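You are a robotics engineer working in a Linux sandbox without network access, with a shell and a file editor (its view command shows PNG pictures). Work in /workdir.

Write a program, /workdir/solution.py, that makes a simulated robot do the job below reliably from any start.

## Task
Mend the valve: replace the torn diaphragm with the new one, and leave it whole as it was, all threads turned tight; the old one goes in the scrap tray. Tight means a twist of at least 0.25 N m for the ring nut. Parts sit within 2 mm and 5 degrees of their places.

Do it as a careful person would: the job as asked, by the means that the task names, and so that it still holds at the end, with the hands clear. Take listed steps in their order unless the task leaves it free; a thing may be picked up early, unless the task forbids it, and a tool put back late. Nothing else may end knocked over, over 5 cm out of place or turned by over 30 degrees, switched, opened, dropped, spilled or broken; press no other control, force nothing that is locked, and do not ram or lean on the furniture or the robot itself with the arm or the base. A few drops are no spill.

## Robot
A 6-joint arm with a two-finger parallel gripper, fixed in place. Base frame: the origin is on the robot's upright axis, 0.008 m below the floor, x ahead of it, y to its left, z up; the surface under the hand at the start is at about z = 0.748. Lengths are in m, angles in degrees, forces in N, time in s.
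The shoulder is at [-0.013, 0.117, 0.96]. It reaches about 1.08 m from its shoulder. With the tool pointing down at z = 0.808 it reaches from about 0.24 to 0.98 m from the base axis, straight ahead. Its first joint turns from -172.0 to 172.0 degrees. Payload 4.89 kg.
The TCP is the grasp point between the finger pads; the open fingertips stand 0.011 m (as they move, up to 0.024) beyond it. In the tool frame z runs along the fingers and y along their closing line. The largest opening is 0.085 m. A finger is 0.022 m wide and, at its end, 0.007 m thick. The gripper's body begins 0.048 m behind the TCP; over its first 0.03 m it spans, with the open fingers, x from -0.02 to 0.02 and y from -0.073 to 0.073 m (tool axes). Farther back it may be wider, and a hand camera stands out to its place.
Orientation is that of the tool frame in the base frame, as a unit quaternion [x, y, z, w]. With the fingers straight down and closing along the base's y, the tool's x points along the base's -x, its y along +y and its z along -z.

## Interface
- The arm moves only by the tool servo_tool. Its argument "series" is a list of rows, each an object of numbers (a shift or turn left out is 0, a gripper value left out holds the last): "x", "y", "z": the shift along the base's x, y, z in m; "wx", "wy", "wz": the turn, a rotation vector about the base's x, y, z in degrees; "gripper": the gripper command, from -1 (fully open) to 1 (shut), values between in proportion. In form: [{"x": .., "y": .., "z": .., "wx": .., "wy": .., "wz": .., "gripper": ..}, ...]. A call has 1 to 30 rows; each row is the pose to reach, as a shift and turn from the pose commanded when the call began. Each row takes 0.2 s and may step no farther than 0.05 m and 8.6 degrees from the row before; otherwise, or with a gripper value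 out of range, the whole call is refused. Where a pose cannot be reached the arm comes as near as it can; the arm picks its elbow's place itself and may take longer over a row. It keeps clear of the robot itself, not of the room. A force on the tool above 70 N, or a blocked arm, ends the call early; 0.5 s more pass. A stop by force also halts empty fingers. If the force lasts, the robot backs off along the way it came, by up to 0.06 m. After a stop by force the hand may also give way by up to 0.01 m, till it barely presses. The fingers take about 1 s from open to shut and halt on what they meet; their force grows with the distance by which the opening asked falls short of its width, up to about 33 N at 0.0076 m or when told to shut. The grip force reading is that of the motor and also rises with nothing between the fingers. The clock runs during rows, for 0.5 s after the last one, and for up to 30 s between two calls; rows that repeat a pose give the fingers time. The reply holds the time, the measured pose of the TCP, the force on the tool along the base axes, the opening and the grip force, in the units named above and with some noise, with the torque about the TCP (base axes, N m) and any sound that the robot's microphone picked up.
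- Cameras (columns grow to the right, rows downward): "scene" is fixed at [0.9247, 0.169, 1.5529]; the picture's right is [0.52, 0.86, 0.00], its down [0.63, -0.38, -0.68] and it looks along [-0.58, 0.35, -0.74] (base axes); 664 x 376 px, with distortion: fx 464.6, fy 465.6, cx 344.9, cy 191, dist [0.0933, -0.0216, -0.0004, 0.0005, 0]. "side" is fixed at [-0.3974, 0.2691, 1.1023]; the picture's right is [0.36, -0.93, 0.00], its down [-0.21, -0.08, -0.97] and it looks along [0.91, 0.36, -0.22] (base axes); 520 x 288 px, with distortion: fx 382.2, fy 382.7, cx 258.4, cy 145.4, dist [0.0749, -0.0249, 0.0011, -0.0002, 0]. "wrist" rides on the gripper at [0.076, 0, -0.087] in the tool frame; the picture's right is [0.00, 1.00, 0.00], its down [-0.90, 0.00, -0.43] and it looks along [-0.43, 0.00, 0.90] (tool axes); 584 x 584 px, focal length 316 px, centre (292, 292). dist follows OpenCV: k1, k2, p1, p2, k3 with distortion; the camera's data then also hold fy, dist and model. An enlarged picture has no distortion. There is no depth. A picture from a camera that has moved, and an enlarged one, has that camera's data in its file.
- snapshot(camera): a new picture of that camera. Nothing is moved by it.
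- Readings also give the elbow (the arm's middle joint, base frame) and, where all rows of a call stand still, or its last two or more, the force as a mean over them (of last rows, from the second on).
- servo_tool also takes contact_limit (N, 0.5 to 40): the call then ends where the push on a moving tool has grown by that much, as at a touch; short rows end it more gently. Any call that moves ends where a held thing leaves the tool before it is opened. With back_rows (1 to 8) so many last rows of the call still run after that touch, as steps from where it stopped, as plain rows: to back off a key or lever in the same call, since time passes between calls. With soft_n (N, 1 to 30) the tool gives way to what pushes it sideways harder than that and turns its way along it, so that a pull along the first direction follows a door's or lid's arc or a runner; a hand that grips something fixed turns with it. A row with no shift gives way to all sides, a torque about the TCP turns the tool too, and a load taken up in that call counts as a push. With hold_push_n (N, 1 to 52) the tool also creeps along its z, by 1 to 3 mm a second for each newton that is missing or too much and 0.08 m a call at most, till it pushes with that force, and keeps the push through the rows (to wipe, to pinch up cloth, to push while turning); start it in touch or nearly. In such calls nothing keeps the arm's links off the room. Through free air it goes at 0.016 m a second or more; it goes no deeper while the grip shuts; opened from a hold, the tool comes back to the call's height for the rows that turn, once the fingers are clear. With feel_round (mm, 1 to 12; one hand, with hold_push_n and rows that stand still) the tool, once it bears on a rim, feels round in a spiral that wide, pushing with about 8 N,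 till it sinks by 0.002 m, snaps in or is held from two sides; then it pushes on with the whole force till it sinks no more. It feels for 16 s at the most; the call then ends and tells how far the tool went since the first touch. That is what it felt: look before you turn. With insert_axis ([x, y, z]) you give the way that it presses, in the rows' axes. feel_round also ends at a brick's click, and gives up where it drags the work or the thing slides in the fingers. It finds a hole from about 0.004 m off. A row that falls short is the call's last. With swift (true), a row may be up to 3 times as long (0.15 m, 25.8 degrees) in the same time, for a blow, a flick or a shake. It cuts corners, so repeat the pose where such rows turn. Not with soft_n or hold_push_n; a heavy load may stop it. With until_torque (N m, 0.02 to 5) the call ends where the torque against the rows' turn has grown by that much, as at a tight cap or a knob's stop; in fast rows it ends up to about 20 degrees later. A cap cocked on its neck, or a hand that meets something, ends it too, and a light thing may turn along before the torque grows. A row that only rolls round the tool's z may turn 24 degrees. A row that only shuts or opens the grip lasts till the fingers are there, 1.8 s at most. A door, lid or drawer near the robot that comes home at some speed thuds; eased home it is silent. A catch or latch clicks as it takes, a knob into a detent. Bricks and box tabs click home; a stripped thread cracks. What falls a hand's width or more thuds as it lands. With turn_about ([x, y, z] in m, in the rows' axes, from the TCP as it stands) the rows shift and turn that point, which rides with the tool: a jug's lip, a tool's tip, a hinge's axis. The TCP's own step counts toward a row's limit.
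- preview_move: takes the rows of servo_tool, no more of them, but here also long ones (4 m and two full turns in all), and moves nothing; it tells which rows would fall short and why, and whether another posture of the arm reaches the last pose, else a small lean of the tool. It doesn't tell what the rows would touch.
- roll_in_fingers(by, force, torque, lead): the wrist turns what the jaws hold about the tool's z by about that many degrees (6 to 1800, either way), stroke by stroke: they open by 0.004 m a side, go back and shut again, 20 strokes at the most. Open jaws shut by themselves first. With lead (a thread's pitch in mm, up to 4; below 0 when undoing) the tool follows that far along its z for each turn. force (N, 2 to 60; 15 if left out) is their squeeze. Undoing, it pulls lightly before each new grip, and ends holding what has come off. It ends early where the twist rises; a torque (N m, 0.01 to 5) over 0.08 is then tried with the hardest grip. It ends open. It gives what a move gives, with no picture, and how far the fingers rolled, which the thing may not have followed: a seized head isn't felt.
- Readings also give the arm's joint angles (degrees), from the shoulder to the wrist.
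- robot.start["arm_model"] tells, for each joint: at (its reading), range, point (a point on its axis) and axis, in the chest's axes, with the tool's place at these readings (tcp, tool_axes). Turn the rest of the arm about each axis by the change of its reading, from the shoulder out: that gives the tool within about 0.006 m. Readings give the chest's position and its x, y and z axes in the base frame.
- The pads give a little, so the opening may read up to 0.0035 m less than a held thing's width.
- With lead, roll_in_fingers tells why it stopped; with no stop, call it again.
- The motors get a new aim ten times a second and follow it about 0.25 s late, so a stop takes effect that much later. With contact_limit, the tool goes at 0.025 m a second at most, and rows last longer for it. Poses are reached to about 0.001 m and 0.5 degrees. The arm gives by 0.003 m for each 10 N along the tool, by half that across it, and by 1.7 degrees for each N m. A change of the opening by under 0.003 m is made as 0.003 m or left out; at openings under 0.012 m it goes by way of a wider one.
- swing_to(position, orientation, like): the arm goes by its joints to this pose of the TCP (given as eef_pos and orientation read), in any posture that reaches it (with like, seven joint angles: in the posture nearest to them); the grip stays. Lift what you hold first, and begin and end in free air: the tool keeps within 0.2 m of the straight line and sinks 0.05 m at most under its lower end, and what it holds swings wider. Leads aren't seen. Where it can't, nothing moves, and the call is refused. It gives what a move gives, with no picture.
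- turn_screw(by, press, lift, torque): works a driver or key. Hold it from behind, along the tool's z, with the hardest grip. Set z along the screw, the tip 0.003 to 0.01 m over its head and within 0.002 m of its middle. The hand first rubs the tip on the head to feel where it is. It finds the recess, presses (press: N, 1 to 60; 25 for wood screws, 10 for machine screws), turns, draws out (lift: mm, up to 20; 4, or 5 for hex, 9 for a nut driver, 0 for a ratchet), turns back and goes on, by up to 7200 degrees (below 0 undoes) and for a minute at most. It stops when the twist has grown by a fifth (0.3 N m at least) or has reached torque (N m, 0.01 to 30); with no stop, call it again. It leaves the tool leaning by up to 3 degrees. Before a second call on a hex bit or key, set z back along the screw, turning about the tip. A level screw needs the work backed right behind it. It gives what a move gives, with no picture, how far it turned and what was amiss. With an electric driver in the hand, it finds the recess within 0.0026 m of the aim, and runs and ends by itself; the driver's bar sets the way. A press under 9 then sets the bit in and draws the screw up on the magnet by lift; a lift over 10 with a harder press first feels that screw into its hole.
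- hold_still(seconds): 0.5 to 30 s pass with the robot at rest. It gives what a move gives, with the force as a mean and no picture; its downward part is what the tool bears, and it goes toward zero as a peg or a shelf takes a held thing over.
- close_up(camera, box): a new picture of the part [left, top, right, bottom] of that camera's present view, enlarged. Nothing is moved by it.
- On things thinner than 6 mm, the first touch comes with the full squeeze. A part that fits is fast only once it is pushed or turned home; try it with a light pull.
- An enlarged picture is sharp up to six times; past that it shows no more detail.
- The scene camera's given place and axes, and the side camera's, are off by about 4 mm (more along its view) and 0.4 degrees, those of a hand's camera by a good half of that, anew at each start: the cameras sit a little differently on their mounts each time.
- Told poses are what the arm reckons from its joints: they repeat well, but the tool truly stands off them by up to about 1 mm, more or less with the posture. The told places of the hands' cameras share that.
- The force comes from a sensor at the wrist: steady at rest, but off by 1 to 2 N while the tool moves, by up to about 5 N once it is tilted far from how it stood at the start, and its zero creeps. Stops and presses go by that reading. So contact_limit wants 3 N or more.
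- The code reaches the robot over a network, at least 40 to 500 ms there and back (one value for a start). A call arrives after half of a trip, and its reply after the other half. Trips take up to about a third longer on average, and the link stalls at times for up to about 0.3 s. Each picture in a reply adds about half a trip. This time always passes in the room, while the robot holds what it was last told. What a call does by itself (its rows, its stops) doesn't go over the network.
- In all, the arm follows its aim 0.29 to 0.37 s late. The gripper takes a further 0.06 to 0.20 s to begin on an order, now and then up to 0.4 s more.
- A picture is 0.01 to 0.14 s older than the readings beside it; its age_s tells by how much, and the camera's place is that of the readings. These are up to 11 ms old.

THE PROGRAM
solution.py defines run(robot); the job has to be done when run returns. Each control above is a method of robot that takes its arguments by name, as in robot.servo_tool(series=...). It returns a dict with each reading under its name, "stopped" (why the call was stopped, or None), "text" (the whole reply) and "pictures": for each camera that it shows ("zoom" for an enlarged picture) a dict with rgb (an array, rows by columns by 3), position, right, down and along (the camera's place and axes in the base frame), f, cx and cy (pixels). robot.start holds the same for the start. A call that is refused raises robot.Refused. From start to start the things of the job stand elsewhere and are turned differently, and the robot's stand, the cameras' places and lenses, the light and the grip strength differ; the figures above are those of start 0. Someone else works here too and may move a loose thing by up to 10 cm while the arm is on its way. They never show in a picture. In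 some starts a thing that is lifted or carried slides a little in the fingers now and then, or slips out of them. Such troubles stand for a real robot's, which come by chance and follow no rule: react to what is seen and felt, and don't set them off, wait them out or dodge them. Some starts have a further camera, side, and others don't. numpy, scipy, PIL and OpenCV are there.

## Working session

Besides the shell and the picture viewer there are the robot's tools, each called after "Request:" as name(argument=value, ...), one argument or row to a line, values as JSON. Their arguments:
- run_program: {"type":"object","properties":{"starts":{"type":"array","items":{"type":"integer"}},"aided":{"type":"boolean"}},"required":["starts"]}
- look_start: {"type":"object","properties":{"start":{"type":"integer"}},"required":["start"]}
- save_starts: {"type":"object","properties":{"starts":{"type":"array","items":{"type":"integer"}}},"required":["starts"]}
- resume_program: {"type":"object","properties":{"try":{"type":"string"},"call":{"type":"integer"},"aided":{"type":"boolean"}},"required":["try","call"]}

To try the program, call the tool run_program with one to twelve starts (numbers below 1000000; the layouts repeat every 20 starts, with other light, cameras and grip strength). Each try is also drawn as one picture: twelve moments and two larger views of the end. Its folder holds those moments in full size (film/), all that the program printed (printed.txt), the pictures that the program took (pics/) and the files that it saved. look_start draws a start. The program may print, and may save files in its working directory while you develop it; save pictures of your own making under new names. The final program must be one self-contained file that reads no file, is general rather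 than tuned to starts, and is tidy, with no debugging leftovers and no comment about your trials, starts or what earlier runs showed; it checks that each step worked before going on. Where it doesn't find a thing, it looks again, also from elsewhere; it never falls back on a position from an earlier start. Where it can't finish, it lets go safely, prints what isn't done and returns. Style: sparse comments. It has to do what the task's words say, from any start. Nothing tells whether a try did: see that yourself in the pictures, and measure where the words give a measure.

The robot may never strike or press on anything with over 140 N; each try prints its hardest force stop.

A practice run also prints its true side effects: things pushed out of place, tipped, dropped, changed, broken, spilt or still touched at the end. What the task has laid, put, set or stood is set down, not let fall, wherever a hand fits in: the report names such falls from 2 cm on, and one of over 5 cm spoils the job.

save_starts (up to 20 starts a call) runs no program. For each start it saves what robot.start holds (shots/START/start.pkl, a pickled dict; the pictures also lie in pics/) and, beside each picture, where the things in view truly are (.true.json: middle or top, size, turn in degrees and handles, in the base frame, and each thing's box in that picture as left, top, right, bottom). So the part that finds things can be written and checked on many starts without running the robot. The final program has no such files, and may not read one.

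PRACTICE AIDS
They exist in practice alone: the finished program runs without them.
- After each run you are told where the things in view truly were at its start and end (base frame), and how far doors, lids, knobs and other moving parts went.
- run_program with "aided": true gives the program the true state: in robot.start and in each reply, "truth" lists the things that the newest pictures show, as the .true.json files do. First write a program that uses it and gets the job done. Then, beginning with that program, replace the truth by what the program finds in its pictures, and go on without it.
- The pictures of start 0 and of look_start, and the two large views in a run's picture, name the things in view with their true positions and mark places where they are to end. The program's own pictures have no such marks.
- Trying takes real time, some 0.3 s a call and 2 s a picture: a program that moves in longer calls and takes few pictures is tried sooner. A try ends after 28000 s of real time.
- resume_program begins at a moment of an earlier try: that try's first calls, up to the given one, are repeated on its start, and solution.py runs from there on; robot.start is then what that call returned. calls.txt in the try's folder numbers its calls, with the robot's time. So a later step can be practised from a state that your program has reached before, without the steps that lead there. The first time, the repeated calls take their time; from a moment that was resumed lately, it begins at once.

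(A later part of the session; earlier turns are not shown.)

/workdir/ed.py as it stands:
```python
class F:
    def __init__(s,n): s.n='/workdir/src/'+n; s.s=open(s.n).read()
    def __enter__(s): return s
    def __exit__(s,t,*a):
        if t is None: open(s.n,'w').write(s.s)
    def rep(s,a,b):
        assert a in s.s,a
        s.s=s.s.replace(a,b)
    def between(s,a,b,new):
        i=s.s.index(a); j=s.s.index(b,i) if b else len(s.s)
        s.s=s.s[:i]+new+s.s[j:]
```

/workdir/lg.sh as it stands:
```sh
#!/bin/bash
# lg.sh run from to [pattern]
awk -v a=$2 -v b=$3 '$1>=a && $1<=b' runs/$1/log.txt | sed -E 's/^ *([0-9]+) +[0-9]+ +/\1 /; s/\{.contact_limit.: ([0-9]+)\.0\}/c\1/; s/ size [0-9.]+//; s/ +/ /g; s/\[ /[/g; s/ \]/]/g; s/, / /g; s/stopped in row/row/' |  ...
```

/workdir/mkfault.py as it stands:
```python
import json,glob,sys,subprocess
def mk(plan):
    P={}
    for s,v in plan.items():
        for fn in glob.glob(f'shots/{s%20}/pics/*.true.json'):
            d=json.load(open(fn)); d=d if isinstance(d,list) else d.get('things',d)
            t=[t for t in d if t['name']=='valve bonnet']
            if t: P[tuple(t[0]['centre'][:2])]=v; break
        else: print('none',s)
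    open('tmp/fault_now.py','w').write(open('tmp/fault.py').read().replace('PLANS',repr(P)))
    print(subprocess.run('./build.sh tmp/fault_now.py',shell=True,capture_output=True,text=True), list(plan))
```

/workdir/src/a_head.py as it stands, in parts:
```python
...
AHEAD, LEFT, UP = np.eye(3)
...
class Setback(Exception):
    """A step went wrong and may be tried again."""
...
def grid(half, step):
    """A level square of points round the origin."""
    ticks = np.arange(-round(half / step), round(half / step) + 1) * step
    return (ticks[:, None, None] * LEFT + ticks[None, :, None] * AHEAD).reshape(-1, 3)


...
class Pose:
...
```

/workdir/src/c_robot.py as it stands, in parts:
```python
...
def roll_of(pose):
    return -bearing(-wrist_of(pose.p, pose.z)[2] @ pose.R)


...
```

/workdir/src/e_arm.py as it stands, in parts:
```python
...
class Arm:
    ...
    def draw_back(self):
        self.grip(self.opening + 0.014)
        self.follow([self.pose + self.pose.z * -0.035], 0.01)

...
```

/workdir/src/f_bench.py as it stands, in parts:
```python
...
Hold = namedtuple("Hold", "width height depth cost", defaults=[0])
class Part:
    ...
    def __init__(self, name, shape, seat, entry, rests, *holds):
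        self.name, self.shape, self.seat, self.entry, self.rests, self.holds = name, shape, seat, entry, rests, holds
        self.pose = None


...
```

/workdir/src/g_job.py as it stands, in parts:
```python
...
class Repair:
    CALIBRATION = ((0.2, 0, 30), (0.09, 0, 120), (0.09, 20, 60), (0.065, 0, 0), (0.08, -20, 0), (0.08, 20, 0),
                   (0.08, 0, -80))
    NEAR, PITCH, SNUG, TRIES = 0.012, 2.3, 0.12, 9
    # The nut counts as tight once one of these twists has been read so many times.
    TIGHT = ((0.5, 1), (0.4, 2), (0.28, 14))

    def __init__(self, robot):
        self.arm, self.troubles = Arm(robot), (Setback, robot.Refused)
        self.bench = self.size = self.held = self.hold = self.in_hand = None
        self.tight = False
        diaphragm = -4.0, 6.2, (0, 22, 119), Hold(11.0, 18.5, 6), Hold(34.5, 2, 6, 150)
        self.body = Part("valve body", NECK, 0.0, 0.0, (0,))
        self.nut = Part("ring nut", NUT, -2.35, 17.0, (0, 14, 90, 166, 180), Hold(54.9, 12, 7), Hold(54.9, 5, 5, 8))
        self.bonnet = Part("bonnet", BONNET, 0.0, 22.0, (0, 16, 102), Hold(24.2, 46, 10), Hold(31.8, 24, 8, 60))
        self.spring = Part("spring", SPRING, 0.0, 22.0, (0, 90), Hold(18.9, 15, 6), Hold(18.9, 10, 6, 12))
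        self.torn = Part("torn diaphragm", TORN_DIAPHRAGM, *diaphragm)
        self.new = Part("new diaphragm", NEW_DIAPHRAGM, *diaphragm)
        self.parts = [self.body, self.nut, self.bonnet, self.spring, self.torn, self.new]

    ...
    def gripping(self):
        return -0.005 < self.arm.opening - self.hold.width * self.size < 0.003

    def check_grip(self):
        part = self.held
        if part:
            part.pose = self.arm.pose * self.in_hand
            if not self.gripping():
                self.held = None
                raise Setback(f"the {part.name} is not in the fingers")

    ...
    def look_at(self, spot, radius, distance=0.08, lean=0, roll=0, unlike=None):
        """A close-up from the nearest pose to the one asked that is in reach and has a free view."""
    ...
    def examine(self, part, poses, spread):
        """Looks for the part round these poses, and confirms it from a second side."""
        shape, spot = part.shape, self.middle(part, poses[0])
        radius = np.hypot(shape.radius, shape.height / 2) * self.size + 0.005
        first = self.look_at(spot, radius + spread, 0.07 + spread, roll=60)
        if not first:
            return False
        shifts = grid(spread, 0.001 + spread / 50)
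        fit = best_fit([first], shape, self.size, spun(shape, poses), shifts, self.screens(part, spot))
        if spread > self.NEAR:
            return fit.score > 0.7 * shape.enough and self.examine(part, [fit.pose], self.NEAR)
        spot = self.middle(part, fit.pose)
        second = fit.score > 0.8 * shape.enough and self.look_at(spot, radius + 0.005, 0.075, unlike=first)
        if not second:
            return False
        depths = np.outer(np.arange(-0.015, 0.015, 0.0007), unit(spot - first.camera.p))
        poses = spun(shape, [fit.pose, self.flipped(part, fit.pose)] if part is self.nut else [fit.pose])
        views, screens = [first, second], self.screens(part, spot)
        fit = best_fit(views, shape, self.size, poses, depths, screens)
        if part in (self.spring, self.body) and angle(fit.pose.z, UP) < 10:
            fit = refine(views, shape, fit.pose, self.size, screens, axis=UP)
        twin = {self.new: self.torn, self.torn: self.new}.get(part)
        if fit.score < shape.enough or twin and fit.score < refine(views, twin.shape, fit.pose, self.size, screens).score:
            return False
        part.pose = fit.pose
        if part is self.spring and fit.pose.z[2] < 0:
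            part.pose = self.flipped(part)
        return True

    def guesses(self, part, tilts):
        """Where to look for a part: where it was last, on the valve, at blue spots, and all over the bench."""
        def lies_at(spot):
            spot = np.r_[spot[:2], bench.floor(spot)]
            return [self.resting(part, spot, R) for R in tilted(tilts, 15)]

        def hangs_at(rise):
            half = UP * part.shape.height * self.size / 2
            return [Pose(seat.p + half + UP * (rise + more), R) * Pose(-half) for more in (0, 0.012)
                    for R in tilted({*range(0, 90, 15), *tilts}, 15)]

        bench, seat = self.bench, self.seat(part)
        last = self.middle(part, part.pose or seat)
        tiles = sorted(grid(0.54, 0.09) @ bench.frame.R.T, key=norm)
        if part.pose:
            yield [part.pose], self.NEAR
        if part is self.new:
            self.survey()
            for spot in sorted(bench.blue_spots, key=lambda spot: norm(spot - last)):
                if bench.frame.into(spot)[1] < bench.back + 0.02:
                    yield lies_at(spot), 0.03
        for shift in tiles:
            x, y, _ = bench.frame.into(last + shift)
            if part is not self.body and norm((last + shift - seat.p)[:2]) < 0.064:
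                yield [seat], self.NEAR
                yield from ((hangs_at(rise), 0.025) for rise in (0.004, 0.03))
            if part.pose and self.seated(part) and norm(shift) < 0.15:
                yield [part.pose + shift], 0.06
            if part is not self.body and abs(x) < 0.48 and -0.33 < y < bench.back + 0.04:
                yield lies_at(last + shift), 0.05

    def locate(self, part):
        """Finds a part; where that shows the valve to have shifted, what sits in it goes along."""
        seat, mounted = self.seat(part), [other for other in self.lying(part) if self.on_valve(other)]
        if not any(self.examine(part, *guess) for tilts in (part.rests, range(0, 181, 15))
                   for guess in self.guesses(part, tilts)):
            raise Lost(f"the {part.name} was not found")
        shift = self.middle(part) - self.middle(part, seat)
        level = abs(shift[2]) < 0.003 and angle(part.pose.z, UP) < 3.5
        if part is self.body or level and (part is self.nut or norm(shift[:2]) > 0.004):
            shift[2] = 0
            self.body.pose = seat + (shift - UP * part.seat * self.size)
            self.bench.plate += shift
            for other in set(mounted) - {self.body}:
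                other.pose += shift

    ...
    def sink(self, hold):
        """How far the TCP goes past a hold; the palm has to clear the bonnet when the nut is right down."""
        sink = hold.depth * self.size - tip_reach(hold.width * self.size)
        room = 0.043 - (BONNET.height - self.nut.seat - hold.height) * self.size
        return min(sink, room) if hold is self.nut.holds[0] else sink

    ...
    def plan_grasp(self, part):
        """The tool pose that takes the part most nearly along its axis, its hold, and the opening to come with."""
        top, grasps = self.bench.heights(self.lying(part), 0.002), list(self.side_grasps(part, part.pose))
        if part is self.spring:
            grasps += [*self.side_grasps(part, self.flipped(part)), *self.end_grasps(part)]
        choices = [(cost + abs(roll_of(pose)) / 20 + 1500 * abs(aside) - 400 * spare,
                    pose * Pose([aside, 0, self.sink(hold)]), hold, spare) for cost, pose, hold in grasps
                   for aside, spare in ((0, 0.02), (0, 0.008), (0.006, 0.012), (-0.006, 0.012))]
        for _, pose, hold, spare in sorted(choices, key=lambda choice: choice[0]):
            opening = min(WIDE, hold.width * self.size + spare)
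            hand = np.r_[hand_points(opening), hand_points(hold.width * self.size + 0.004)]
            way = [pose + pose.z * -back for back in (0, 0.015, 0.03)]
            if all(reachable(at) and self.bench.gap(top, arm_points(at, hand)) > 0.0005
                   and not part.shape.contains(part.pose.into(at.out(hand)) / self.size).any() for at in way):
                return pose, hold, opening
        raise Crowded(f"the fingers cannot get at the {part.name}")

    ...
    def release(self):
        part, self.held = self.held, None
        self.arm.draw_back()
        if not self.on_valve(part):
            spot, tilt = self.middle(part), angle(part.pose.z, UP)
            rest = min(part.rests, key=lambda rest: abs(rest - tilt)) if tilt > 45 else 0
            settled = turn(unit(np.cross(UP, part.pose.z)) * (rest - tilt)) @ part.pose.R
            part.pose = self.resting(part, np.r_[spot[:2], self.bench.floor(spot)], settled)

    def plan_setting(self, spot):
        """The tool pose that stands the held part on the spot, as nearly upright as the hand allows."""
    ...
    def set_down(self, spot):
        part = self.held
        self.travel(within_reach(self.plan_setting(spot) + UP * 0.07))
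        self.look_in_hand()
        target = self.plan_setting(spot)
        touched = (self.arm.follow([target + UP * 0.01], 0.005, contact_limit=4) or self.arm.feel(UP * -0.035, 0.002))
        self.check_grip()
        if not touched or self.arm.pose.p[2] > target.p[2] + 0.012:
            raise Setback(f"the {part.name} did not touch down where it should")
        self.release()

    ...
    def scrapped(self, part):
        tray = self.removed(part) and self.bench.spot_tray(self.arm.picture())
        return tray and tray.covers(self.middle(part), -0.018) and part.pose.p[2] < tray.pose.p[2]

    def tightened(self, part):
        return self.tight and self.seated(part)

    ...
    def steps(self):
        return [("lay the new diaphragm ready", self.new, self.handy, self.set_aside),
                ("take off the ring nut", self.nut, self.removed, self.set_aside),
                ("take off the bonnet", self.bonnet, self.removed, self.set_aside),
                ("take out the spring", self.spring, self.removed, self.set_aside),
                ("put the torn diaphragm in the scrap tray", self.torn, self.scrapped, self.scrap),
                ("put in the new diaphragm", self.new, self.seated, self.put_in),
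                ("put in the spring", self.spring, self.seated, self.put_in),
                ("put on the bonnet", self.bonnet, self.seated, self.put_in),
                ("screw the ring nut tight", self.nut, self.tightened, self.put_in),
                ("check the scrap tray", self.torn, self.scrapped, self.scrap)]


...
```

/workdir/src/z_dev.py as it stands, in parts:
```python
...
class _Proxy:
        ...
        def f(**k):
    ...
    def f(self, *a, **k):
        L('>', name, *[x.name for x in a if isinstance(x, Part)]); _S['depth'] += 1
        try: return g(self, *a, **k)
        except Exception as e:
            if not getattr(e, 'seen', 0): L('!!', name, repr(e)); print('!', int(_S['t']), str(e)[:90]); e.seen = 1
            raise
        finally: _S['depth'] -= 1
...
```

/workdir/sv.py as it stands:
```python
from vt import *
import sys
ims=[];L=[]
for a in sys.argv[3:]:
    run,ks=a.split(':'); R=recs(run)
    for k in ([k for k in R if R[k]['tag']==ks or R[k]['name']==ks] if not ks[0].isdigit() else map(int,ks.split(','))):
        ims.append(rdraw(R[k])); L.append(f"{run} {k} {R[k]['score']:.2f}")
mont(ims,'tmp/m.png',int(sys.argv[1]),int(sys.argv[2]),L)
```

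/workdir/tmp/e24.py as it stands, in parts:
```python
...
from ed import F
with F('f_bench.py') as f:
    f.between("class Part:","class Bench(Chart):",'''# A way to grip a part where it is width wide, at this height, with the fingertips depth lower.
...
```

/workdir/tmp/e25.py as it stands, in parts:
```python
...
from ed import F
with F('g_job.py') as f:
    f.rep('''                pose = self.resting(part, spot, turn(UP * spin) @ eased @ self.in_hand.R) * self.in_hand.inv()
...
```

```bash
cd /workdir; ./lg.sh 018_start34 625 652 '\*|!|\. ' 140 | head -10; echo; ./lg.sh 018_start42 1170 1197 '\*|!|\. ' 140 | tail -8; echo; ./lg.sh 018_start28 590 608 '\*|!|\. ' 140 | tail -6; echo;  ./lg.sh 018_start35 330 339 '\*' 140; echo; ./lg.sh 018_start45 277 1070 '\*' 140 | grep -E "score 0.[3-9]" | head -6;  ./lg.sh 018_start42 185 900 '\*' 140 | grep -E "nut . score 0.[4-9]" | head -4
```

```text
627 . 264 servo 16 [0.3194 0.4544 0.8356] j6 60.2 F [-0.5 1.2 0.2] Tz 0.01 w 0.0852 0.0 
627 * 76 fit valve bonnet 1 score 0.61 at [-229.93 -82.36 -48.21] tilt 100.2 err [-0.71 0.77 -0.82] 101 
631 . 266 servo 10 [0.3189 0.4549 0.8285] j6 0.2 F [-0.6 1.0 -0.3] Tz 0.0 w 0.0852 0.1 
631 * 77 fit valve bonnet 2 score 0.63 at [-229.95 -82.13 -47.82] tilt 100.1 err [-0.73 0.85 -0.35] 101 
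636 . 268 servo 13 [0.3455 0.4479 0.7919] j6 21.1 F [-2.9 1.1 -0.4] Tz 0.02 w 0.0452 0.2 
638 . 269 servo 3 [0.3453 0.448 0.793] j6 21.1 F [-3.0 1.1 -0.6] Tz 0.02 w 0.0452 0.1 
639 . 270 servo 3 [0.3453 0.448 0.793] j6 21.1 F [-3.0 0.9 -0.5] Tz -0.01 w 0.0452 0.1 
641 . 271 servo 3 [0.3449 0.4473 0.7921] j6 21.1 F [-2.5 1.0 -0.8] Tz 0.01 w 0.0452 0.0 
642 . 272 servo 3 [0.3452 0.4482 0.7922] j6 21.1 F [-2.9 0.9 -0.8] Tz 0.0 w 0.0452 0.1 
644 . 273 servo 3 [0.3448 0.4473 0.7923] j6 21.1 F [-2.5 1.1 -0.6] Tz 0.03 w 0.0452 0.0 

1179 * 148 fit diaphragm 2 score 0.75 at [61.25 -143.87 -55.4] tilt 119.3 err [0.95 -0.14 -0.02] 119 
1185 . 398 servo 13 [0.534 0.582 0.7935] j6 -52.4 F [-1.0 -2.3 -1.0] Tz 0.05 w 0.0569 0.1 
1187 . 399 servo 3 [0.534 0.582 0.7936] j6 -52.4 F [-0.8 -2.4 -0.8] Tz 0.04 w 0.0569 0.0 
1188 . 400 servo 3 [0.5351 0.5833 0.7936] j6 -52.4 F [-0.6 -2.2 -0.9] Tz 0.02 w 0.0569 0.1 
1190 . 401 servo 3 [0.5341 0.5824 0.7935] j6 -52.4 F [-0.8 -2.5 -1.3] Tz 0.04 w 0.0569 0.0 
1193 . 402 servo 10 c6 [0.5376 0.5667 0.762] j6 -53.3 F [-1.5 -2.1 -1.1] Tz 0.1 w 0.0569 0.0 
1196 . 403 servo 3 [0.5376 0.5667 0.7623] j6 -53.4 F [-1.4 -2.4 0.2] Tz 0.07 w 0.0312 35.9 
1196 !! pick Setback('the new diaphragm is not in the fingers')

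598 . 269 servo 3 [0.6098 0.4012 0.794] j6 2.5 F [0.0 -0.5 2.4] Tz 0.01 w 0.0773 0.1 
600 . 270 servo 9 c6 [0.5863 0.393 0.7715] j6 2.6 F [1.0 -0.1 2.1] Tz 0.03 w 0.0773 0.1 
602 . 271 servo 3 [0.5864 0.393 0.7716] j6 2.6 F [0.8 0.2 2.5] Tz 0.06 w 0.0564 21.7 
604 . 272 servo 5 c20 [0.5865 0.393 0.7833] j6 2.6 F [-0.3 -0.5 2.5] Tz 0.01 w 0.0564 21.7 
608 . 273 servo 21 [0.6136 0.4055 0.8237] j6 12.4 F [0.0 -0.7 -0.9] Tz 0.01 w 0.0253 1.2 row 12: the held thing left the tool 
608 !! set_down Setback('the ring nut is not in the fingers')

330 * 35 fit torn diaphragm 1 score 0.78 at [-120.28 35.27 -45.71] tilt 119.5 err [-0.05 -0.56 0.31] 119 
332 * 36 fit torn diaphragm 1 score 0.80 at [-119.91 35.57 -46.13] tilt 119.6 err [0.33 -0.28 -0.12] 119 
338 * 37 fit torn diaphragm 2 score 0.81 at [-120.07 35.7 -45.76] tilt 119.3 err [0.15 -0.11 0.3] 119 

622 * 93 fit valve bonnet 1 score 0.30 at [-2.99 -2.1 -2.64] tilt 136.2 err [-13.54 78.05 26.29] 101 
693 * 106 fit valve bonnet 1 score 0.34 at [-3.77 2.03 10.92] tilt 178.8 err [-34.84 75.08 31.03] 101 
229 * 22 fit ring nut 1 score 0.44 at [9.16 -75.71 -61.42] tilt 17.6 err [0.16 1.46 -1.57] 153 
234 * 23 fit ring nut 1 score 0.44 at [10.15 -77.42 -65.14] tilt 13.5 err [1.74 0.11 -5.1] 153 
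315 * 36 fit ring nut 1 score 0.47 at [-49.07 31.66 -32.62] tilt 91.1 err [-56.45 120.51 17.45] 153 
320 * 37 fit ring nut 1 score 0.58 at [-52.27 31.99 -26.43] tilt 91.0 err [-59.55 120.85 23.67] 153 
```

```bash
cd /workdir && ./lg.sh 018_start34 645 690 '!|servo (3|9|10) ' 140 | grep -B2 '!!'| head -8; ./lg.sh 018_start42 185 900 '\*' 140 | grep -E "nut . score 0.[4-9]" | tail -n +5 | head -12;  ./lg.sh 018_start45 277 400 '\*' 140 | grep -v old | head -8
```

```text
646 . 274 servo 9 c6 [0.3197 0.4525 0.7694] j6 22.6 F [-2.7 0.9 -0.1] Tz 0.0 w 0.0452 0.1 
648 . 275 servo 3 [0.3201 0.4526 0.7706] j6 22.3 F [-3.1 1.3 3.0] Tz 0.03 w 0.0393 30.6 
648 !! pick Setback('the bonnet is not in the fingers')
--
682 . 292 servo 9 c6 [0.3174 0.4542 0.7699] j6 16.7 F [-2.5 1.2 -0.1] Tz 0.04 w 0.0452 0.1 
684 . 293 servo 3 [0.3174 0.4541 0.77] j6 16.7 F [-2.5 1.2 -0.1] Tz 0.04 w 0.0436 30.5 
684 !! pick Setback('the bonnet is not in the fingers')
333 * 39 fit ring nut 1 score 0.52 at [38.45 56.15 -28.43] tilt 86.4 err [31.29 144.99 22.47] 153 
339 * 40 fit ring nut 1 score 0.56 at [34.59 53.66 -25.03] tilt 83.0 err [27.39 142.45 26.47] 153 
356 * 43 fit ring nut 1 score 0.47 at [-221.42 -73.4 -30.37] tilt 91.2 err [-228.69 15.45 19.68] 153 
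360 * 44 fit ring nut 1 score 0.59 at [-235.34 -69.12 -25.79] tilt 92.8 err [-242.64 19.73 23.99] 153 
372 * 46 fit ring nut 1 score 0.46 at [209.39 -37.61 -33.28] tilt 94.4 err [202.11 51.22 16.22] 153 
376 * 47 fit ring nut 1 score 0.44 at [215.62 -36.94 -34.39] tilt 94.9 err [208.45 51.89 15.01] 153 
420 * 55 fit ring nut 1 score 0.46 at [-50.87 110.26 -39.16] tilt 94.0 err [-58.11 199.1 10.41] 153 
425 * 56 fit ring nut 1 score 0.46 at [-51.86 108.92 -38.5] tilt 90.5 err [-59.12 197.78 11.68] 153 
453 * 61 fit ring nut 1 score 0.44 at [-221.12 43.6 -30.23] tilt 89.9 err [-228.57 132.44 20.06] 153 
502 * 69 fit ring nut 1 score 0.42 at [-260.09 -70.1 -27.67] tilt 91.1 err [-267.76 18.71 22.41] 153 
506 * 70 fit ring nut 1 score 0.43 at [-257.26 -69.77 -25.98] tilt 90.5 err [-264.7 19.07 24.19] 153 
817 * 110 fit ring nut 1 score 0.42 at [-471.49 -375.82 -36.77] tilt 90.2 err [-478.77 -286.97 13.46] 153 
284 * 25 fit valve bonnet 1 score 0.09 at [41.21 -48.7 32.58] tilt 0.5 err [9.95 24.75 116.08] 101 
287 * 26 fit valve bonnet 1 score 0.25 at [13.65 2.03 -28.04] tilt 103.1 err [13.03 75.62 16.56] 101 
291 * 27 fit valve bonnet 1 score 0.19 at [58.82 -89.2 -41.76] tilt 100.6 err [-3.28 -9.76 4.22] 101 
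296 * 28 fit valve bonnet 1 score 0.19 at [17.27 -3.89 -45.4] tilt 15.8 err [-22.74 71.21 36.9] 101 
300 * 29 fit valve bonnet 1 score 0.08 at [97.73 -52.32 -44.02] tilt 100.6 err [65.7 52.43 1.96] 101 
304 * 30 fit valve bonnet 1 score 0.19 at [-8.28 6.03 -2.65] tilt 2.1 err [-39.46 80.75 80.83] 101 
306 * 31 fit valve bonnet 1 score 0.24 at [-7.11 2.05 14.98] tilt 15.5 err [-46.85 77.52 97.33] 101 
310 * 32 fit valve bonnet 1 score 0.26 at [-11.18 5.41 30.67] tilt 13.0 err [-49.7 80.03 113.36] 101 
```

```bash
cd /workdir && python sv.py 4 320 018_start45:27 018_start42:23,37,44 018_start34:77 018_start35:35,37 018_start45:28
```

```text
(no output)
```

View /workdir/tmp/m.png

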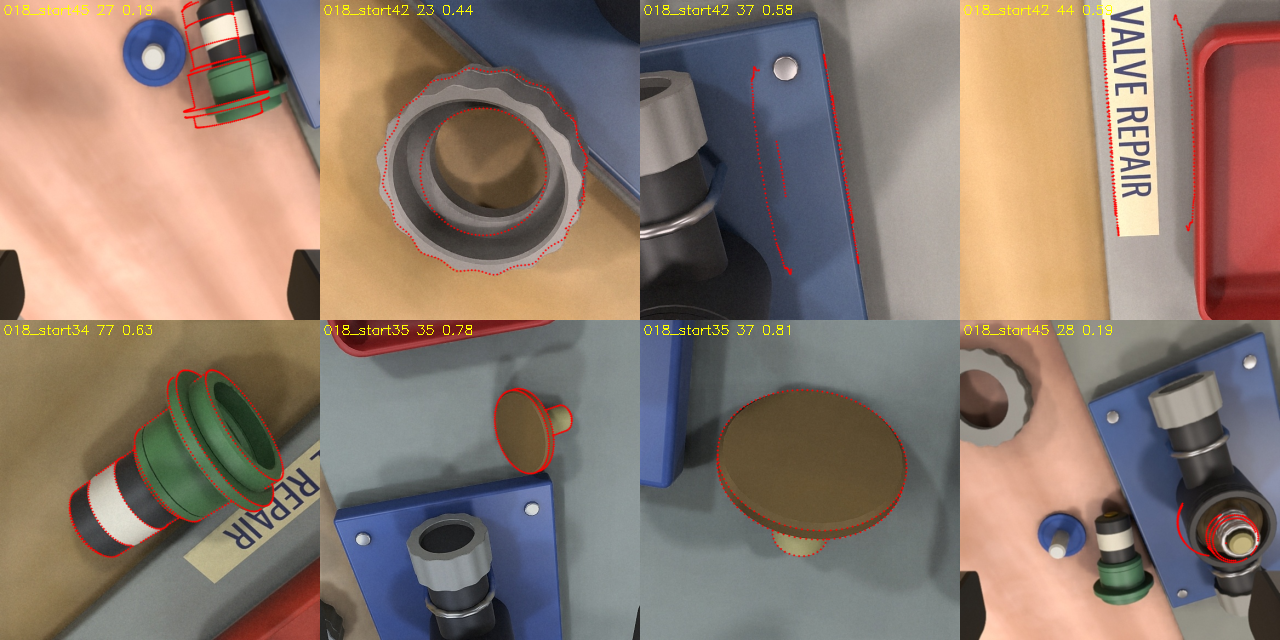

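```bash
cd /workdir && cat > tmp/e26.py <<'EOF'
import sys; sys.path.insert(0,'/workdir')
from ed import F
with F('f_bench.py') as f:
    f.rep("        self.pose = None\n","        self.pose, self.fallen = None, False\n")
with F('g_job.py') as f:
    f.rep("Hold(31.8, 24, 8, 60)","Hold(24.2, 40, 6, 12)")
    f.rep("(0, 14, 90, 166, 180), Hold(54.9, 12, 7), Hold(54.9, 5, 5, 8)","(0, 20, 90, 160, 180), Hold(54.9, 12, 7), Hold(54.9, 6, 6, 8)")
    f.rep("return -0.005 < self.arm.opening - self.hold.width * self.size < 0.003","return 0.65 * self.hold.width * self.size < self.arm.opening < self.hold.width * self.size + 0.003")
    f.rep('''                self.held = None
                raise Setback(f"the {part.name} is not in the fingers")''','''                self.held, part.fallen = None, True
                raise Setback(f"the {part.name} is not in the fingers")''')
    f.rep('''        part, self.held = self.held, None
        self.arm.draw_back()
''','''        part = self.held
        self.held, part.fallen = None, False
        self.arm.draw_back()
''')
    f.rep("self.look_at(spot, radius + spread, 0.07 + spread, roll=60)","self.look_at(spot, radius + 1.3 * spread, 0.07 + spread, roll=60)")
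    f.rep("    def guesses(self, part, tilts):","    def guesses(self, part, tiles, tilts):")
    f.rep("        tiles = sorted(grid(0.54, 0.09) @ bench.frame.R.T, key=norm)\n","")
    f.rep("        for shift in tiles:\n","        for shift in sorted(tiles, key=norm):\n")
    f.rep('''        if not any(self.examine(part, *guess) for tilts in (part.rests, range(0, 181, 15))
                   for guess in self.guesses(part, tilts)):''','''        if not any(self.examine(part, *guess) for tiles, tilts in searches for guess in self.guesses(part, tiles, tilts)):''')
    f.rep('''        if not any(self.examine(part, *guess) for tiles''','''        searches = (grid(0.16, 0.08), part.rests), (grid(0.14, 0.07), range(0, 181, 15)), (grid(0.6, 0.075), part.rests)
        if not any(self.examine(part, *guess) for tiles''')
    f.between("        choices = [(cost + abs(roll_of(pose)) / 20 + 1500","        for _, pose, hold, spare in",'''        choices = [(cost + extra + abs(roll_of(pose)) / 20,
                    pose * Pose([aside, 0, self.sink(hold) - short * hold.depth * self.size]), hold, spare)
                   for cost, pose, hold in grasps for extra, spare, aside, short in self.SQUEEZES]
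''')
    f.rep('''    # The nut counts''','''    # Ways into a narrow place: cost, spare opening, shift aside, and the share of the depth that is given up.
    SQUEEZES = ((0, 0.02, 0, 0), (5, 0.008, 0, 0), (12, 0.012, 0.006, 0), (12, 0.012, -0.006, 0), (30, 0.008, 0, 0.55))
    # The nut counts''')
    f.rep("self.plan_setting(spot) + UP * 0.07","self.plan_setting(spot) + UP * 0.04")
    f.rep('''    def tightened(self, part):''','''    def laid_in_tray(self, part):
        return not part.fallen and self.scrapped(part)

    def tightened(self, part):''')
    f.rep('''("check the scrap tray", self.torn, self.scrapped, self.scrap)''','''("check the scrap tray", self.torn, self.laid_in_tray, self.scrap)''')
EOF
python tmp/e26.py; python - <<'EOF'
from mkfault import mk
mk({34:[('bonnet-',.3),('spring+',.7)],35:[('torn-',.25),('new+',.85),('nut+',.72)],42:[('nut-',.33),('new+',.8)],45:[('bonnet-',.25),('new+',.83),('nut+',.85)],
48:[('torn-',.85),('bonnet+',.65)],49:[('bonnet-',.22),('new+',.85)],50:[('spring-',.3),('nut+',.65)],51:[('torn-',.3),('bonnet+',.72)],52:[('nut-',.3),('new+',.8)],53:[('torn-',.22),('bonnet+',.7)],56:[('bonnet-',.28),('new+',.87)],58:[('torn-',.95),('spring+',.75)]})
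EOF
```

```text
CompletedProcess(args='./build.sh tmp/fault_now.py', returncode=0, stdout='1461 solution.py\n', stderr='') [34, 35, 42, 45, 48, 49, 50, 51, 52, 53, 56, 58]
```

Request:
run_program(
  starts=[34,35,42,45,48,49,50,51,52,53,56,58],
  aided=true,
)

```text
start 34: the program ran to its end; ended at 966 s after 407 calls; force stops 0; side effects: none; picture: runs/019_start34/film.png
truly, at the start (base frame, m): diaphragm middle [0.74, 0.513, 0.76], turned 51.0 degrees; valve bonnet middle [0.519, 0.539, 0.839], turned 1.0 degrees; ring nut middle [0.519, 0.539, 0.814], turned 1.0 degrees; scrap tray top [0.312, 0.555, 0.75], turned 1.0 degrees; scrap tray middle [0.312, 0.555, 0.756], turned 1.0 degrees; sprinkler valve body middle [0.519, 0.539, 0.78], turned 1.0 degrees
truly, at the end (base frame, m): diaphragm middle [0.518, 0.539, 0.816], turned 61.0 degrees; valve bonnet middle [0.519, 0.539, 0.839], turned -72.0 degrees; ring nut middle [0.519, 0.539, 0.814], turned -114.0 degrees; torn diaphragm middle [0.312, 0.555, 0.764], turned 15.0 degrees; scrap tray top [0.312, 0.555, 0.75], turned 1.0 degrees; scrap tray middle [0.312, 0.555, 0.756], turned 1.0 degrees; sprinkler valve body middle [0.519, 0.539, 0.78], turned 1.0 degrees; valve repair board middle [0.518, 0.578, 0.741], turned 1.0 degrees
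drop ('bonnet-', 0.3)
! 235 the bonnet is not in the fingers
drop ('spring+', 0.7)
! 546 the spring is not in the fingers
The valve is mended and the torn diaphragm is in the scrap tray.

start 35: the program ran to its end; ended at 996 s after 477 calls; force stops 0; side effects: none; picture: runs/019_start35/film.png
truly, at the start (base frame, m): diaphragm middle [0.684, 0.583, 0.757], turned -126.0 degrees; valve bonnet middle [0.488, 0.641, 0.844], turned 3.0 degrees; ring nut middle [0.488, 0.641, 0.818], turned 3.0 degrees; scrap tray top [0.27, 0.649, 0.75], turned 3.0 degrees
truly, at the end (base frame, m): diaphragm middle [0.488, 0.64, 0.82], turned 60.0 degrees; valve bonnet middle [0.489, 0.64, 0.844], turned 3.0 degrees; ring nut middle [0.488, 0.64, 0.818], turned 144.0 degrees; torn diaphragm middle [0.27, 0.651, 0.764], turned 72.0 degrees; scrap tray top [0.27, 0.649, 0.75], turned 3.0 degrees; scrap tray middle [0.27, 0.649, 0.756], turned 3.0 degrees; sprinkler valve body middle [0.488, 0.64, 0.781], turned 3.0 degrees; valve repair board middle [0.486, 0.679, 0.741], turned 3.0 degrees
drop ('torn-', 0.25)
! 303 the torn diaphragm is not in the fingers
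drop ('new+', 0.85)
! 408 the new diaphragm is not in the fingers
rim hold
! 500 the new diaphragm is not in the fingers
drop ('nut+', 0.72)
! 708 the ring nut is not in the fingers
The valve is mended and the torn diaphragm is in the scrap tray.

start 42: the program ran to its end; ended at 1002 s after 388 calls; force stops 0; side effects: none; picture: runs/019_start42/film.png
truly, at the start (base frame, m): diaphragm middle [0.77, 0.659, 0.752], turned -179.0 degrees; valve bonnet middle [0.478, 0.701, 0.836], turned 5.0 degrees; ring nut middle [0.478, 0.701, 0.811], turned 5.0 degrees; scrap tray top [0.269, 0.703, 0.745], turned 5.0 degrees
truly, at the end (base frame, m): diaphragm middle [0.479, 0.701, 0.813], turned -137.0 degrees; valve bonnet middle [0.479, 0.7, 0.836], turned 5.0 degrees; ring nut middle [0.478, 0.7, 0.811], turned 164.0 degrees; torn diaphragm middle [0.27, 0.703, 0.759], turned 18.0 degrees; scrap tray top [0.269, 0.703, 0.745], turned 5.0 degrees; scrap tray middle [0.269, 0.703, 0.751], turned 5.0 degrees; sprinkler valve body middle [0.478, 0.7, 0.775], turned 4.0 degrees; valve repair board middle [0.475, 0.739, 0.736], turned 5.0 degrees; valve leaflet middle [0.395, 1.002, 0.864], turned 15.0 degrees
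drop ('nut-', 0.33)
! 178 the ring nut is not in the fingers
drop ('new+', 0.8)
! 457 the new diaphragm is not in the fingers
The valve is mended and the torn diaphragm is in the scrap tray.

start 45: the program ran to its end; ended at 1337 s after 582 calls; force stops 0; side effects: none; picture: runs/019_start45/film.png
truly, at the start (base frame, m): diaphragm middle [0.729, 0.688, 0.755], turned -56.0 degrees; valve bonnet middle [0.515, 0.651, 0.835], turned 5.0 degrees; ring nut middle [0.515, 0.651, 0.811], turned 5.0 degrees; scrap tray top [0.294, 0.649, 0.746], turned 5.0 degrees; scrap tray middle [0.294, 0.649, 0.752], turned 5.0 degrees; canning lid middle [-0.188, 0.698, 0.939], turned 85.0 degrees
truly, at the end (base frame, m): diaphragm middle [0.522, 0.574, 0.746], turned 33.0 degrees; valve spring middle [0.638, 0.522, 0.744], turned -5.0 degrees; valve bonnet middle [0.722, 0.591, 0.751], turned -110.0 degrees; ring nut middle [0.418, 0.527, 0.743], turned 65.0 degrees; torn diaphragm middle [0.294, 0.65, 0.759], turned 20.0 degrees; scrap tray top [0.294, 0.65, 0.746], turned 5.0 degrees; jar sealer head middle [-0.254, 0.433, 1.009], slid to 0.0002 (shut 0.0, open 0.034); jar sealer middle [-0.267, 0.474, 0.955], turned 95.0 degrees; jar sealer pump middle [-0.292, 0.538, 0.98], slid to -0.0 (shut 0.0, open 0.038); scrap tray middle [0.294, 0.65, 0.752], turned 5.0 degrees; canning lid middle [-0.188, 0.698, 0.939], turned 85.0 degrees; new plum jam jar middle [-0.188, 0.698, 0.887], turned 85.0 degrees
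truly, parts that move: jar sealer head slides from 0 (shut) to 34 (open) mm: 0.2 at the start, 0.2 to 0.2 on the way, 0.2 at the end; jar sealer pump slides from 0 (shut) to 38 (open) mm: -0 at the start, -0 to -0 on the way, -0 at the end
drop ('bonnet-', 0.25)
! 276 the bonnet is not in the fingers
drop ('new+', 0.83)
! 497 the new diaphragm is not in the fingers
! 1330 the new diaphragm was not found
Stopped: the new diaphragm was not found. Not done: put in the new diaphragm; put in the spring; put on the bonnet; screw the ring nut tight; check the scrap tray.

start 48: the program ran to its end; ended at 1336 s after 573 calls; force stops 0; side effects: none; picture: runs/019_start48/film.png
truly, at the start (base frame, m): diaphragm middle [0.766, 0.555, 0.77], turned -127.0 degrees; valve bonnet middle [0.592, 0.529, 0.849], turned 1.0 degrees; ring nut middle [0.592, 0.529, 0.825], turned 1.0 degrees; scrap tray top [0.376, 0.546, 0.761], turned 1.0 degrees
truly, at the end (base frame, m): diaphragm middle [0.592, 0.529, 0.827], turned -121.0 degrees; valve bonnet middle [0.592, 0.529, 0.849], turned -78.0 degrees; ring nut middle [0.592, 0.529, 0.825], turned -157.0 degrees; torn diaphragm middle [0.369, 0.547, 0.774], turned -104.0 degrees; scrap tray top [0.376, 0.546, 0.761], turned 1.0 degrees; scrap tray middle [0.376, 0.546, 0.767], turned 1.0 degrees; sprinkler valve body middle [0.592, 0.529, 0.79], turned 0.0 degrees; valve repair board middle [0.592, 0.566, 0.752], turned 0.0 degrees; valve leaflet middle [0.6, 0.844, 0.88], turned 5.0 degrees
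drop ('torn-', 0.85)
! 509 the torn diaphragm is not in the fingers
drop ('bonnet+', 0.65)
! 918 the bonnet is not in the fingers
The valve is mended and the torn diaphragm is in the scrap tray.

start 49: the program ran to its end; ended at 850 s after 390 calls; force stops 0; side effects: none; picture: runs/019_start49/film.png
truly, at the start (base frame, m): diaphragm middle [0.855, 0.352, 0.751], turned 5.0 degrees; valve bonnet middle [0.655, 0.48, 0.843], turned -5.0 degrees; ring nut middle [0.655, 0.48, 0.817], turned -5.0 degrees; scrap tray top [0.462, 0.515, 0.749], turned -5.0 degrees; scrap tray middle [0.462, 0.515, 0.754], turned -5.0 degrees
truly, at the end (base frame, m): diaphragm middle [0.656, 0.48, 0.819], turned -59.0 degrees; valve bonnet middle [0.657, 0.48, 0.843], turned -2.0 degrees; ring nut middle [0.656, 0.48, 0.817], turned -144.0 degrees; torn diaphragm middle [0.464, 0.516, 0.763], turned 6.0 degrees; scrap tray top [0.463, 0.515, 0.749], turned -5.0 degrees; scrap tray middle [0.463, 0.515, 0.754], turned -5.0 degrees; sprinkler valve body middle [0.656, 0.48, 0.78], turned -6.0 degrees; valve repair board middle [0.659, 0.517, 0.741], turned -5.0 degrees; valve leaflet middle [0.571, 0.809, 0.869], turned -15.0 degrees
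drop ('bonnet-', 0.22)
! 202 the bonnet is not in the fingers
drop ('new+', 0.85)
! 390 the new diaphragm is not in the fingers
! 523 the spring is not in the fingers
The valve is mended and the torn diaphragm is in the scrap tray.

start 50: the program ran to its end; ended at 550 s after 222 calls; force stops 0; side effects: none; picture: runs/019_start50/film.png
truly, at the start (base frame, m): diaphragm middle [0.584, 0.482, 0.76], turned -129.0 degrees; valve bonnet middle [0.424, 0.498, 0.845], turned 2.0 degrees; ring nut middle [0.424, 0.498, 0.819], turned 2.0 degrees; scrap tray top [0.208, 0.51, 0.749], turned 2.0 degrees; sprinkler valve body middle [0.424, 0.498, 0.781], turned 2.0 degrees; valve repair board middle [0.423, 0.535, 0.74], turned 2.0 degrees; scrap tray middle [0.208, 0.51, 0.754], turned 2.0 degrees
truly, at the end (base frame, m): diaphragm middle [0.584, 0.482, 0.76], turned -129.0 degrees; valve spring middle [0.439, 0.483, 0.829], turned -10.0 degrees; valve bonnet middle [0.317, 0.384, 0.77], turned 2.0 degrees; ring nut middle [0.426, 0.385, 0.746], turned -120.0 degrees; torn diaphragm middle [0.425, 0.498, 0.821], turned 2.0 degrees; scrap tray top [0.208, 0.51, 0.749], turned 2.0 degrees; sprinkler valve body middle [0.425, 0.498, 0.781], turned 2.0 degrees; valve repair board middle [0.423, 0.535, 0.74], turned 2.0 degrees; scrap tray middle [0.208, 0.51, 0.754], turned 2.0 degrees
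drop ('spring-', 0.3)
! 307 the spring is not in the fingers
! 376 the fingers met something on their way to the spring
! 393 the fingers met something on their way to the spring
! 410 the fingers met something on their way to the spring
! 436 the fingers met something on their way to the spring
! 461 the fingers met something on their way to the spring
! 487 the fingers met something on their way to the spring
! 511 the fingers met something on their way to the spring
! 531 the fingers met something on their way to the spring
! 543 the spring is not as it should be
Stopped: the spring is not as it should be. Not done: take out the spring; put the torn diaphragm in the scrap tray; put in the new diaphragm; put in the spring; put on the bonnet; screw the ring nut tight; check the scrap tray.

start 51: the program ran to its end; ended at 1064 s after 470 calls; force stops 0; side effects: none; picture: runs/019_start51/film.png
truly, at the start (base frame, m): diaphragm middle [0.847, 0.624, 0.762], turned -146.0 degrees; valve bonnet middle [0.573, 0.595, 0.846], turned -2.0 degrees; ring nut middle [0.573, 0.595, 0.82], turned -2.0 degrees; scrap tray top [0.358, 0.624, 0.751], turned -2.0 degrees; scrap tray middle [0.358, 0.624, 0.757], turned -2.0 degrees; canning lid middle [-0.117, 0.739, 0.943], turned 78.0 degrees; new plum jam jar middle [-0.117, 0.739, 0.892], turned 78.0 degrees; canning lid middle [-0.113, 0.839, 0.943], turned 78.0 degrees; jar sealer head middle [-0.218, 0.48, 1.038], slid to 0.0003 (shut 0.0, open 0.038); new apple sauce jar middle [-0.113, 0.839, 0.892], turned 78.0 degrees; sprinkler valve body middle [0.573, 0.595, 0.783], turned -2.0 degrees; jar sealer pump middle [-0.244, 0.604, 1.004], slid to -0.0 (shut 0.0, open 0.043)
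truly, at the end (base frame, m): diaphragm middle [0.573, 0.595, 0.822], turned -149.0 degrees; valve bonnet middle [0.573, 0.595, 0.846], turned -58.0 degrees; ring nut middle [0.573, 0.595, 0.82], turned -97.0 degrees; torn diaphragm middle [0.337, 0.628, 0.766], turned 28.0 degrees; scrap tray top [0.359, 0.626, 0.751], turned -2.0 degrees; scrap tray middle [0.359, 0.626, 0.757], turned -2.0 degrees; sprinkler valve body middle [0.573, 0.595, 0.783], turned -3.0 degrees; valve repair board middle [0.574, 0.635, 0.743], turned -2.0 degrees; valve leaflet middle [0.518, 0.894, 0.871], turned 2.0 degrees
truly, parts that move: jar sealer head slides from 0 (shut) to 38 (open) mm: 0.3 at the start, 0.3 to 0.3 on the way, 0.3 at the end; jar sealer pump slides from 0 (shut) to 43 (open) mm: -0 at the start, -0 to -0 on the way, -0 at the end
drop ('torn-', 0.3)
! 390 the torn diaphragm is not in the fingers
drop ('bonnet+', 0.72)
! 708 the bonnet is not in the fingers
The valve is mended and the torn diaphragm is in the scrap tray.

start 52: the program ran to its end; ended at 897 s after 403 calls; force stops 0; side effects: none; picture: runs/019_start52/film.png
truly, at the start (base frame, m): diaphragm middle [0.722, 0.409, 0.756], turned -153.0 degrees; valve bonnet middle [0.46, 0.472, 0.839], turned -2.0 degrees; ring nut middle [0.46, 0.472, 0.814], turned -2.0 degrees; scrap tray top [0.262, 0.5, 0.746], turned -2.0 degrees; sprinkler valve body middle [0.46, 0.472, 0.777], turned -2.0 degrees; valve repair board middle [0.461, 0.512, 0.737], turned -2.0 degrees
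truly, at the end (base frame, m): diaphragm middle [0.461, 0.471, 0.816], turned -136.0 degrees; valve bonnet middle [0.46, 0.471, 0.839], turned 2.0 degrees; ring nut middle [0.46, 0.471, 0.814], turned 83.0 degrees; torn diaphragm middle [0.263, 0.5, 0.76], turned 15.0 degrees; scrap tray top [0.262, 0.499, 0.746], turned -2.0 degrees; scrap tray middle [0.262, 0.499, 0.752], turned -2.0 degrees; sprinkler valve body middle [0.46, 0.471, 0.777], turned -3.0 degrees; valve repair board middle [0.462, 0.512, 0.737], turned -2.0 degrees; valve leaflet middle [0.449, 0.821, 0.866], turned 13.0 degrees
drop ('nut-', 0.3)
! 160 the ring nut is not in the fingers
drop ('new+', 0.8)
! 416 the new diaphragm is not in the fingers
The valve is mended and the torn diaphragm is in the scrap tray.

start 53: the program ran to its end; ended at 970 s after 434 calls; force stops 0; side effects: none; picture: runs/019_start53/film.png
truly, at the start (base frame, m): diaphragm middle [0.821, 0.725, 0.755], turned 161.0 degrees; valve bonnet middle [0.555, 0.71, 0.832], turned 5.0 degrees; ring nut middle [0.555, 0.71, 0.808], turned 5.0 degrees; scrap tray top [0.36, 0.714, 0.745], turned 5.0 degrees
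truly, at the end (base frame, m): diaphragm middle [0.556, 0.709, 0.81], turned 167.0 degrees; valve bonnet middle [0.556, 0.71, 0.832], turned 97.0 degrees; ring nut middle [0.555, 0.71, 0.808], turned -138.0 degrees; torn diaphragm middle [0.361, 0.715, 0.759], turned 25.0 degrees; scrap tray top [0.36, 0.714, 0.745], turned 5.0 degrees; scrap tray middle [0.36, 0.714, 0.751], turned 5.0 degrees; sprinkler valve body middle [0.555, 0.71, 0.774], turned 4.0 degrees; valve repair board middle [0.552, 0.751, 0.737], turned 5.0 degrees; valve leaflet middle [0.473, 1.066, 0.865], turned -11.0 degrees
drop ('torn-', 0.22)
! 345 the torn diaphragm is not in the fingers
drop ('bonnet+', 0.7)
! 591 the bonnet is not in the fingers
The valve is mended and the torn diaphragm is in the scrap tray.

start 56: the program ran to its end; ended at 1025 s after 460 calls; force stops 0; side effects: none; picture: runs/019_start56/film.png
truly, at the start (base frame, m): diaphragm middle [0.744, 0.714, 0.763], turned -82.0 degrees; valve bonnet middle [0.494, 0.641, 0.843], turned 4.0 degrees; ring nut middle [0.494, 0.641, 0.818], turned 4.0 degrees; scrap tray top [0.285, 0.649, 0.753], turned 4.0 degrees
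truly, at the end (base frame, m): diaphragm middle [0.495, 0.641, 0.82], turned 147.0 degrees; valve bonnet middle [0.495, 0.64, 0.843], turned 155.0 degrees; ring nut middle [0.494, 0.641, 0.818], turned -79.0 degrees; torn diaphragm middle [0.285, 0.654, 0.767], turned 18.0 degrees; scrap tray top [0.285, 0.648, 0.753], turned 4.0 degrees; scrap tray middle [0.285, 0.648, 0.759], turned 4.0 degrees; sprinkler valve body middle [0.494, 0.641, 0.783], turned 3.0 degrees; valve repair board middle [0.491, 0.683, 0.744], turned 4.0 degrees
drop ('bonnet-', 0.28)
! 262 the bonnet is not in the fingers
! 437 the new diaphragm is not in the fingers
drop ('new+', 0.87)
! 489 the new diaphragm is not in the fingers
rim hold
The valve is mended and the torn diaphragm is in the scrap tray.

start 58: the program ran to its end; ended at 1160 s after 561 calls; force stops 0; side effects: none; picture: runs/019_start58/film.png
truly, at the start (base frame, m): diaphragm middle [0.687, 0.568, 0.76], turned -107.0 degrees; valve bonnet middle [0.447, 0.574, 0.842], turned 2.0 degrees; ring nut middle [0.447, 0.574, 0.817], turned 2.0 degrees; scrap tray top [0.234, 0.589, 0.75], turned 2.0 degrees; scrap tray middle [0.234, 0.589, 0.755], turned 2.0 degrees; canning lid middle [-0.251, 0.671, 0.953], turned 82.0 degrees; new plum jam jar middle [-0.251, 0.671, 0.896], turned 82.0 degrees; canning lid middle [-0.254, 0.771, 0.953], turned 82.0 degrees; new apple sauce jar middle [-0.254, 0.771, 0.896], turned 82.0 degrees; jar sealer head middle [-0.335, 0.41, 1.015], slid to 0.0002 (shut 0.0, open 0.034); jar sealer pump middle [-0.366, 0.519, 0.985], slid to -0.0 (shut 0.0, open 0.038); empty can middle [-0.247, 0.856, 0.894], turned 102.0 degrees
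truly, at the end (base frame, m): diaphragm middle [0.446, 0.576, 0.819], turned -90.0 degrees; valve bonnet middle [0.447, 0.576, 0.842], turned 9.0 degrees; ring nut middle [0.447, 0.576, 0.817], turned -27.0 degrees; torn diaphragm middle [0.234, 0.59, 0.764], turned 157.0 degrees; scrap tray top [0.234, 0.59, 0.75], turned 2.0 degrees; scrap tray middle [0.234, 0.59, 0.755], turned 2.0 degrees; sprinkler valve body middle [0.447, 0.576, 0.781], turned 1.0 degrees; valve repair board middle [0.446, 0.617, 0.741], turned 2.0 degrees
truly, parts that move: jar sealer head slides from 0 (shut) to 34 (open) mm: 0.2 at the start, 0.2 to 0.2 on the way, 0.2 at the end; jar sealer pump slides from 0 (shut) to 38 (open) mm: -0 at the start, -0 to -0 on the way, -0 at the end
drop ('torn-', 0.95)
! 468 the torn diaphragm is not in the fingers
! 496 the fingers cannot get at the torn diaphragm
! 516 there is no way to set the torn diaphragm down
drop ('spring+', 0.75)
! 700 the spring is not in the fingers
The valve is mended and the torn diaphragm is in the scrap tray.
```

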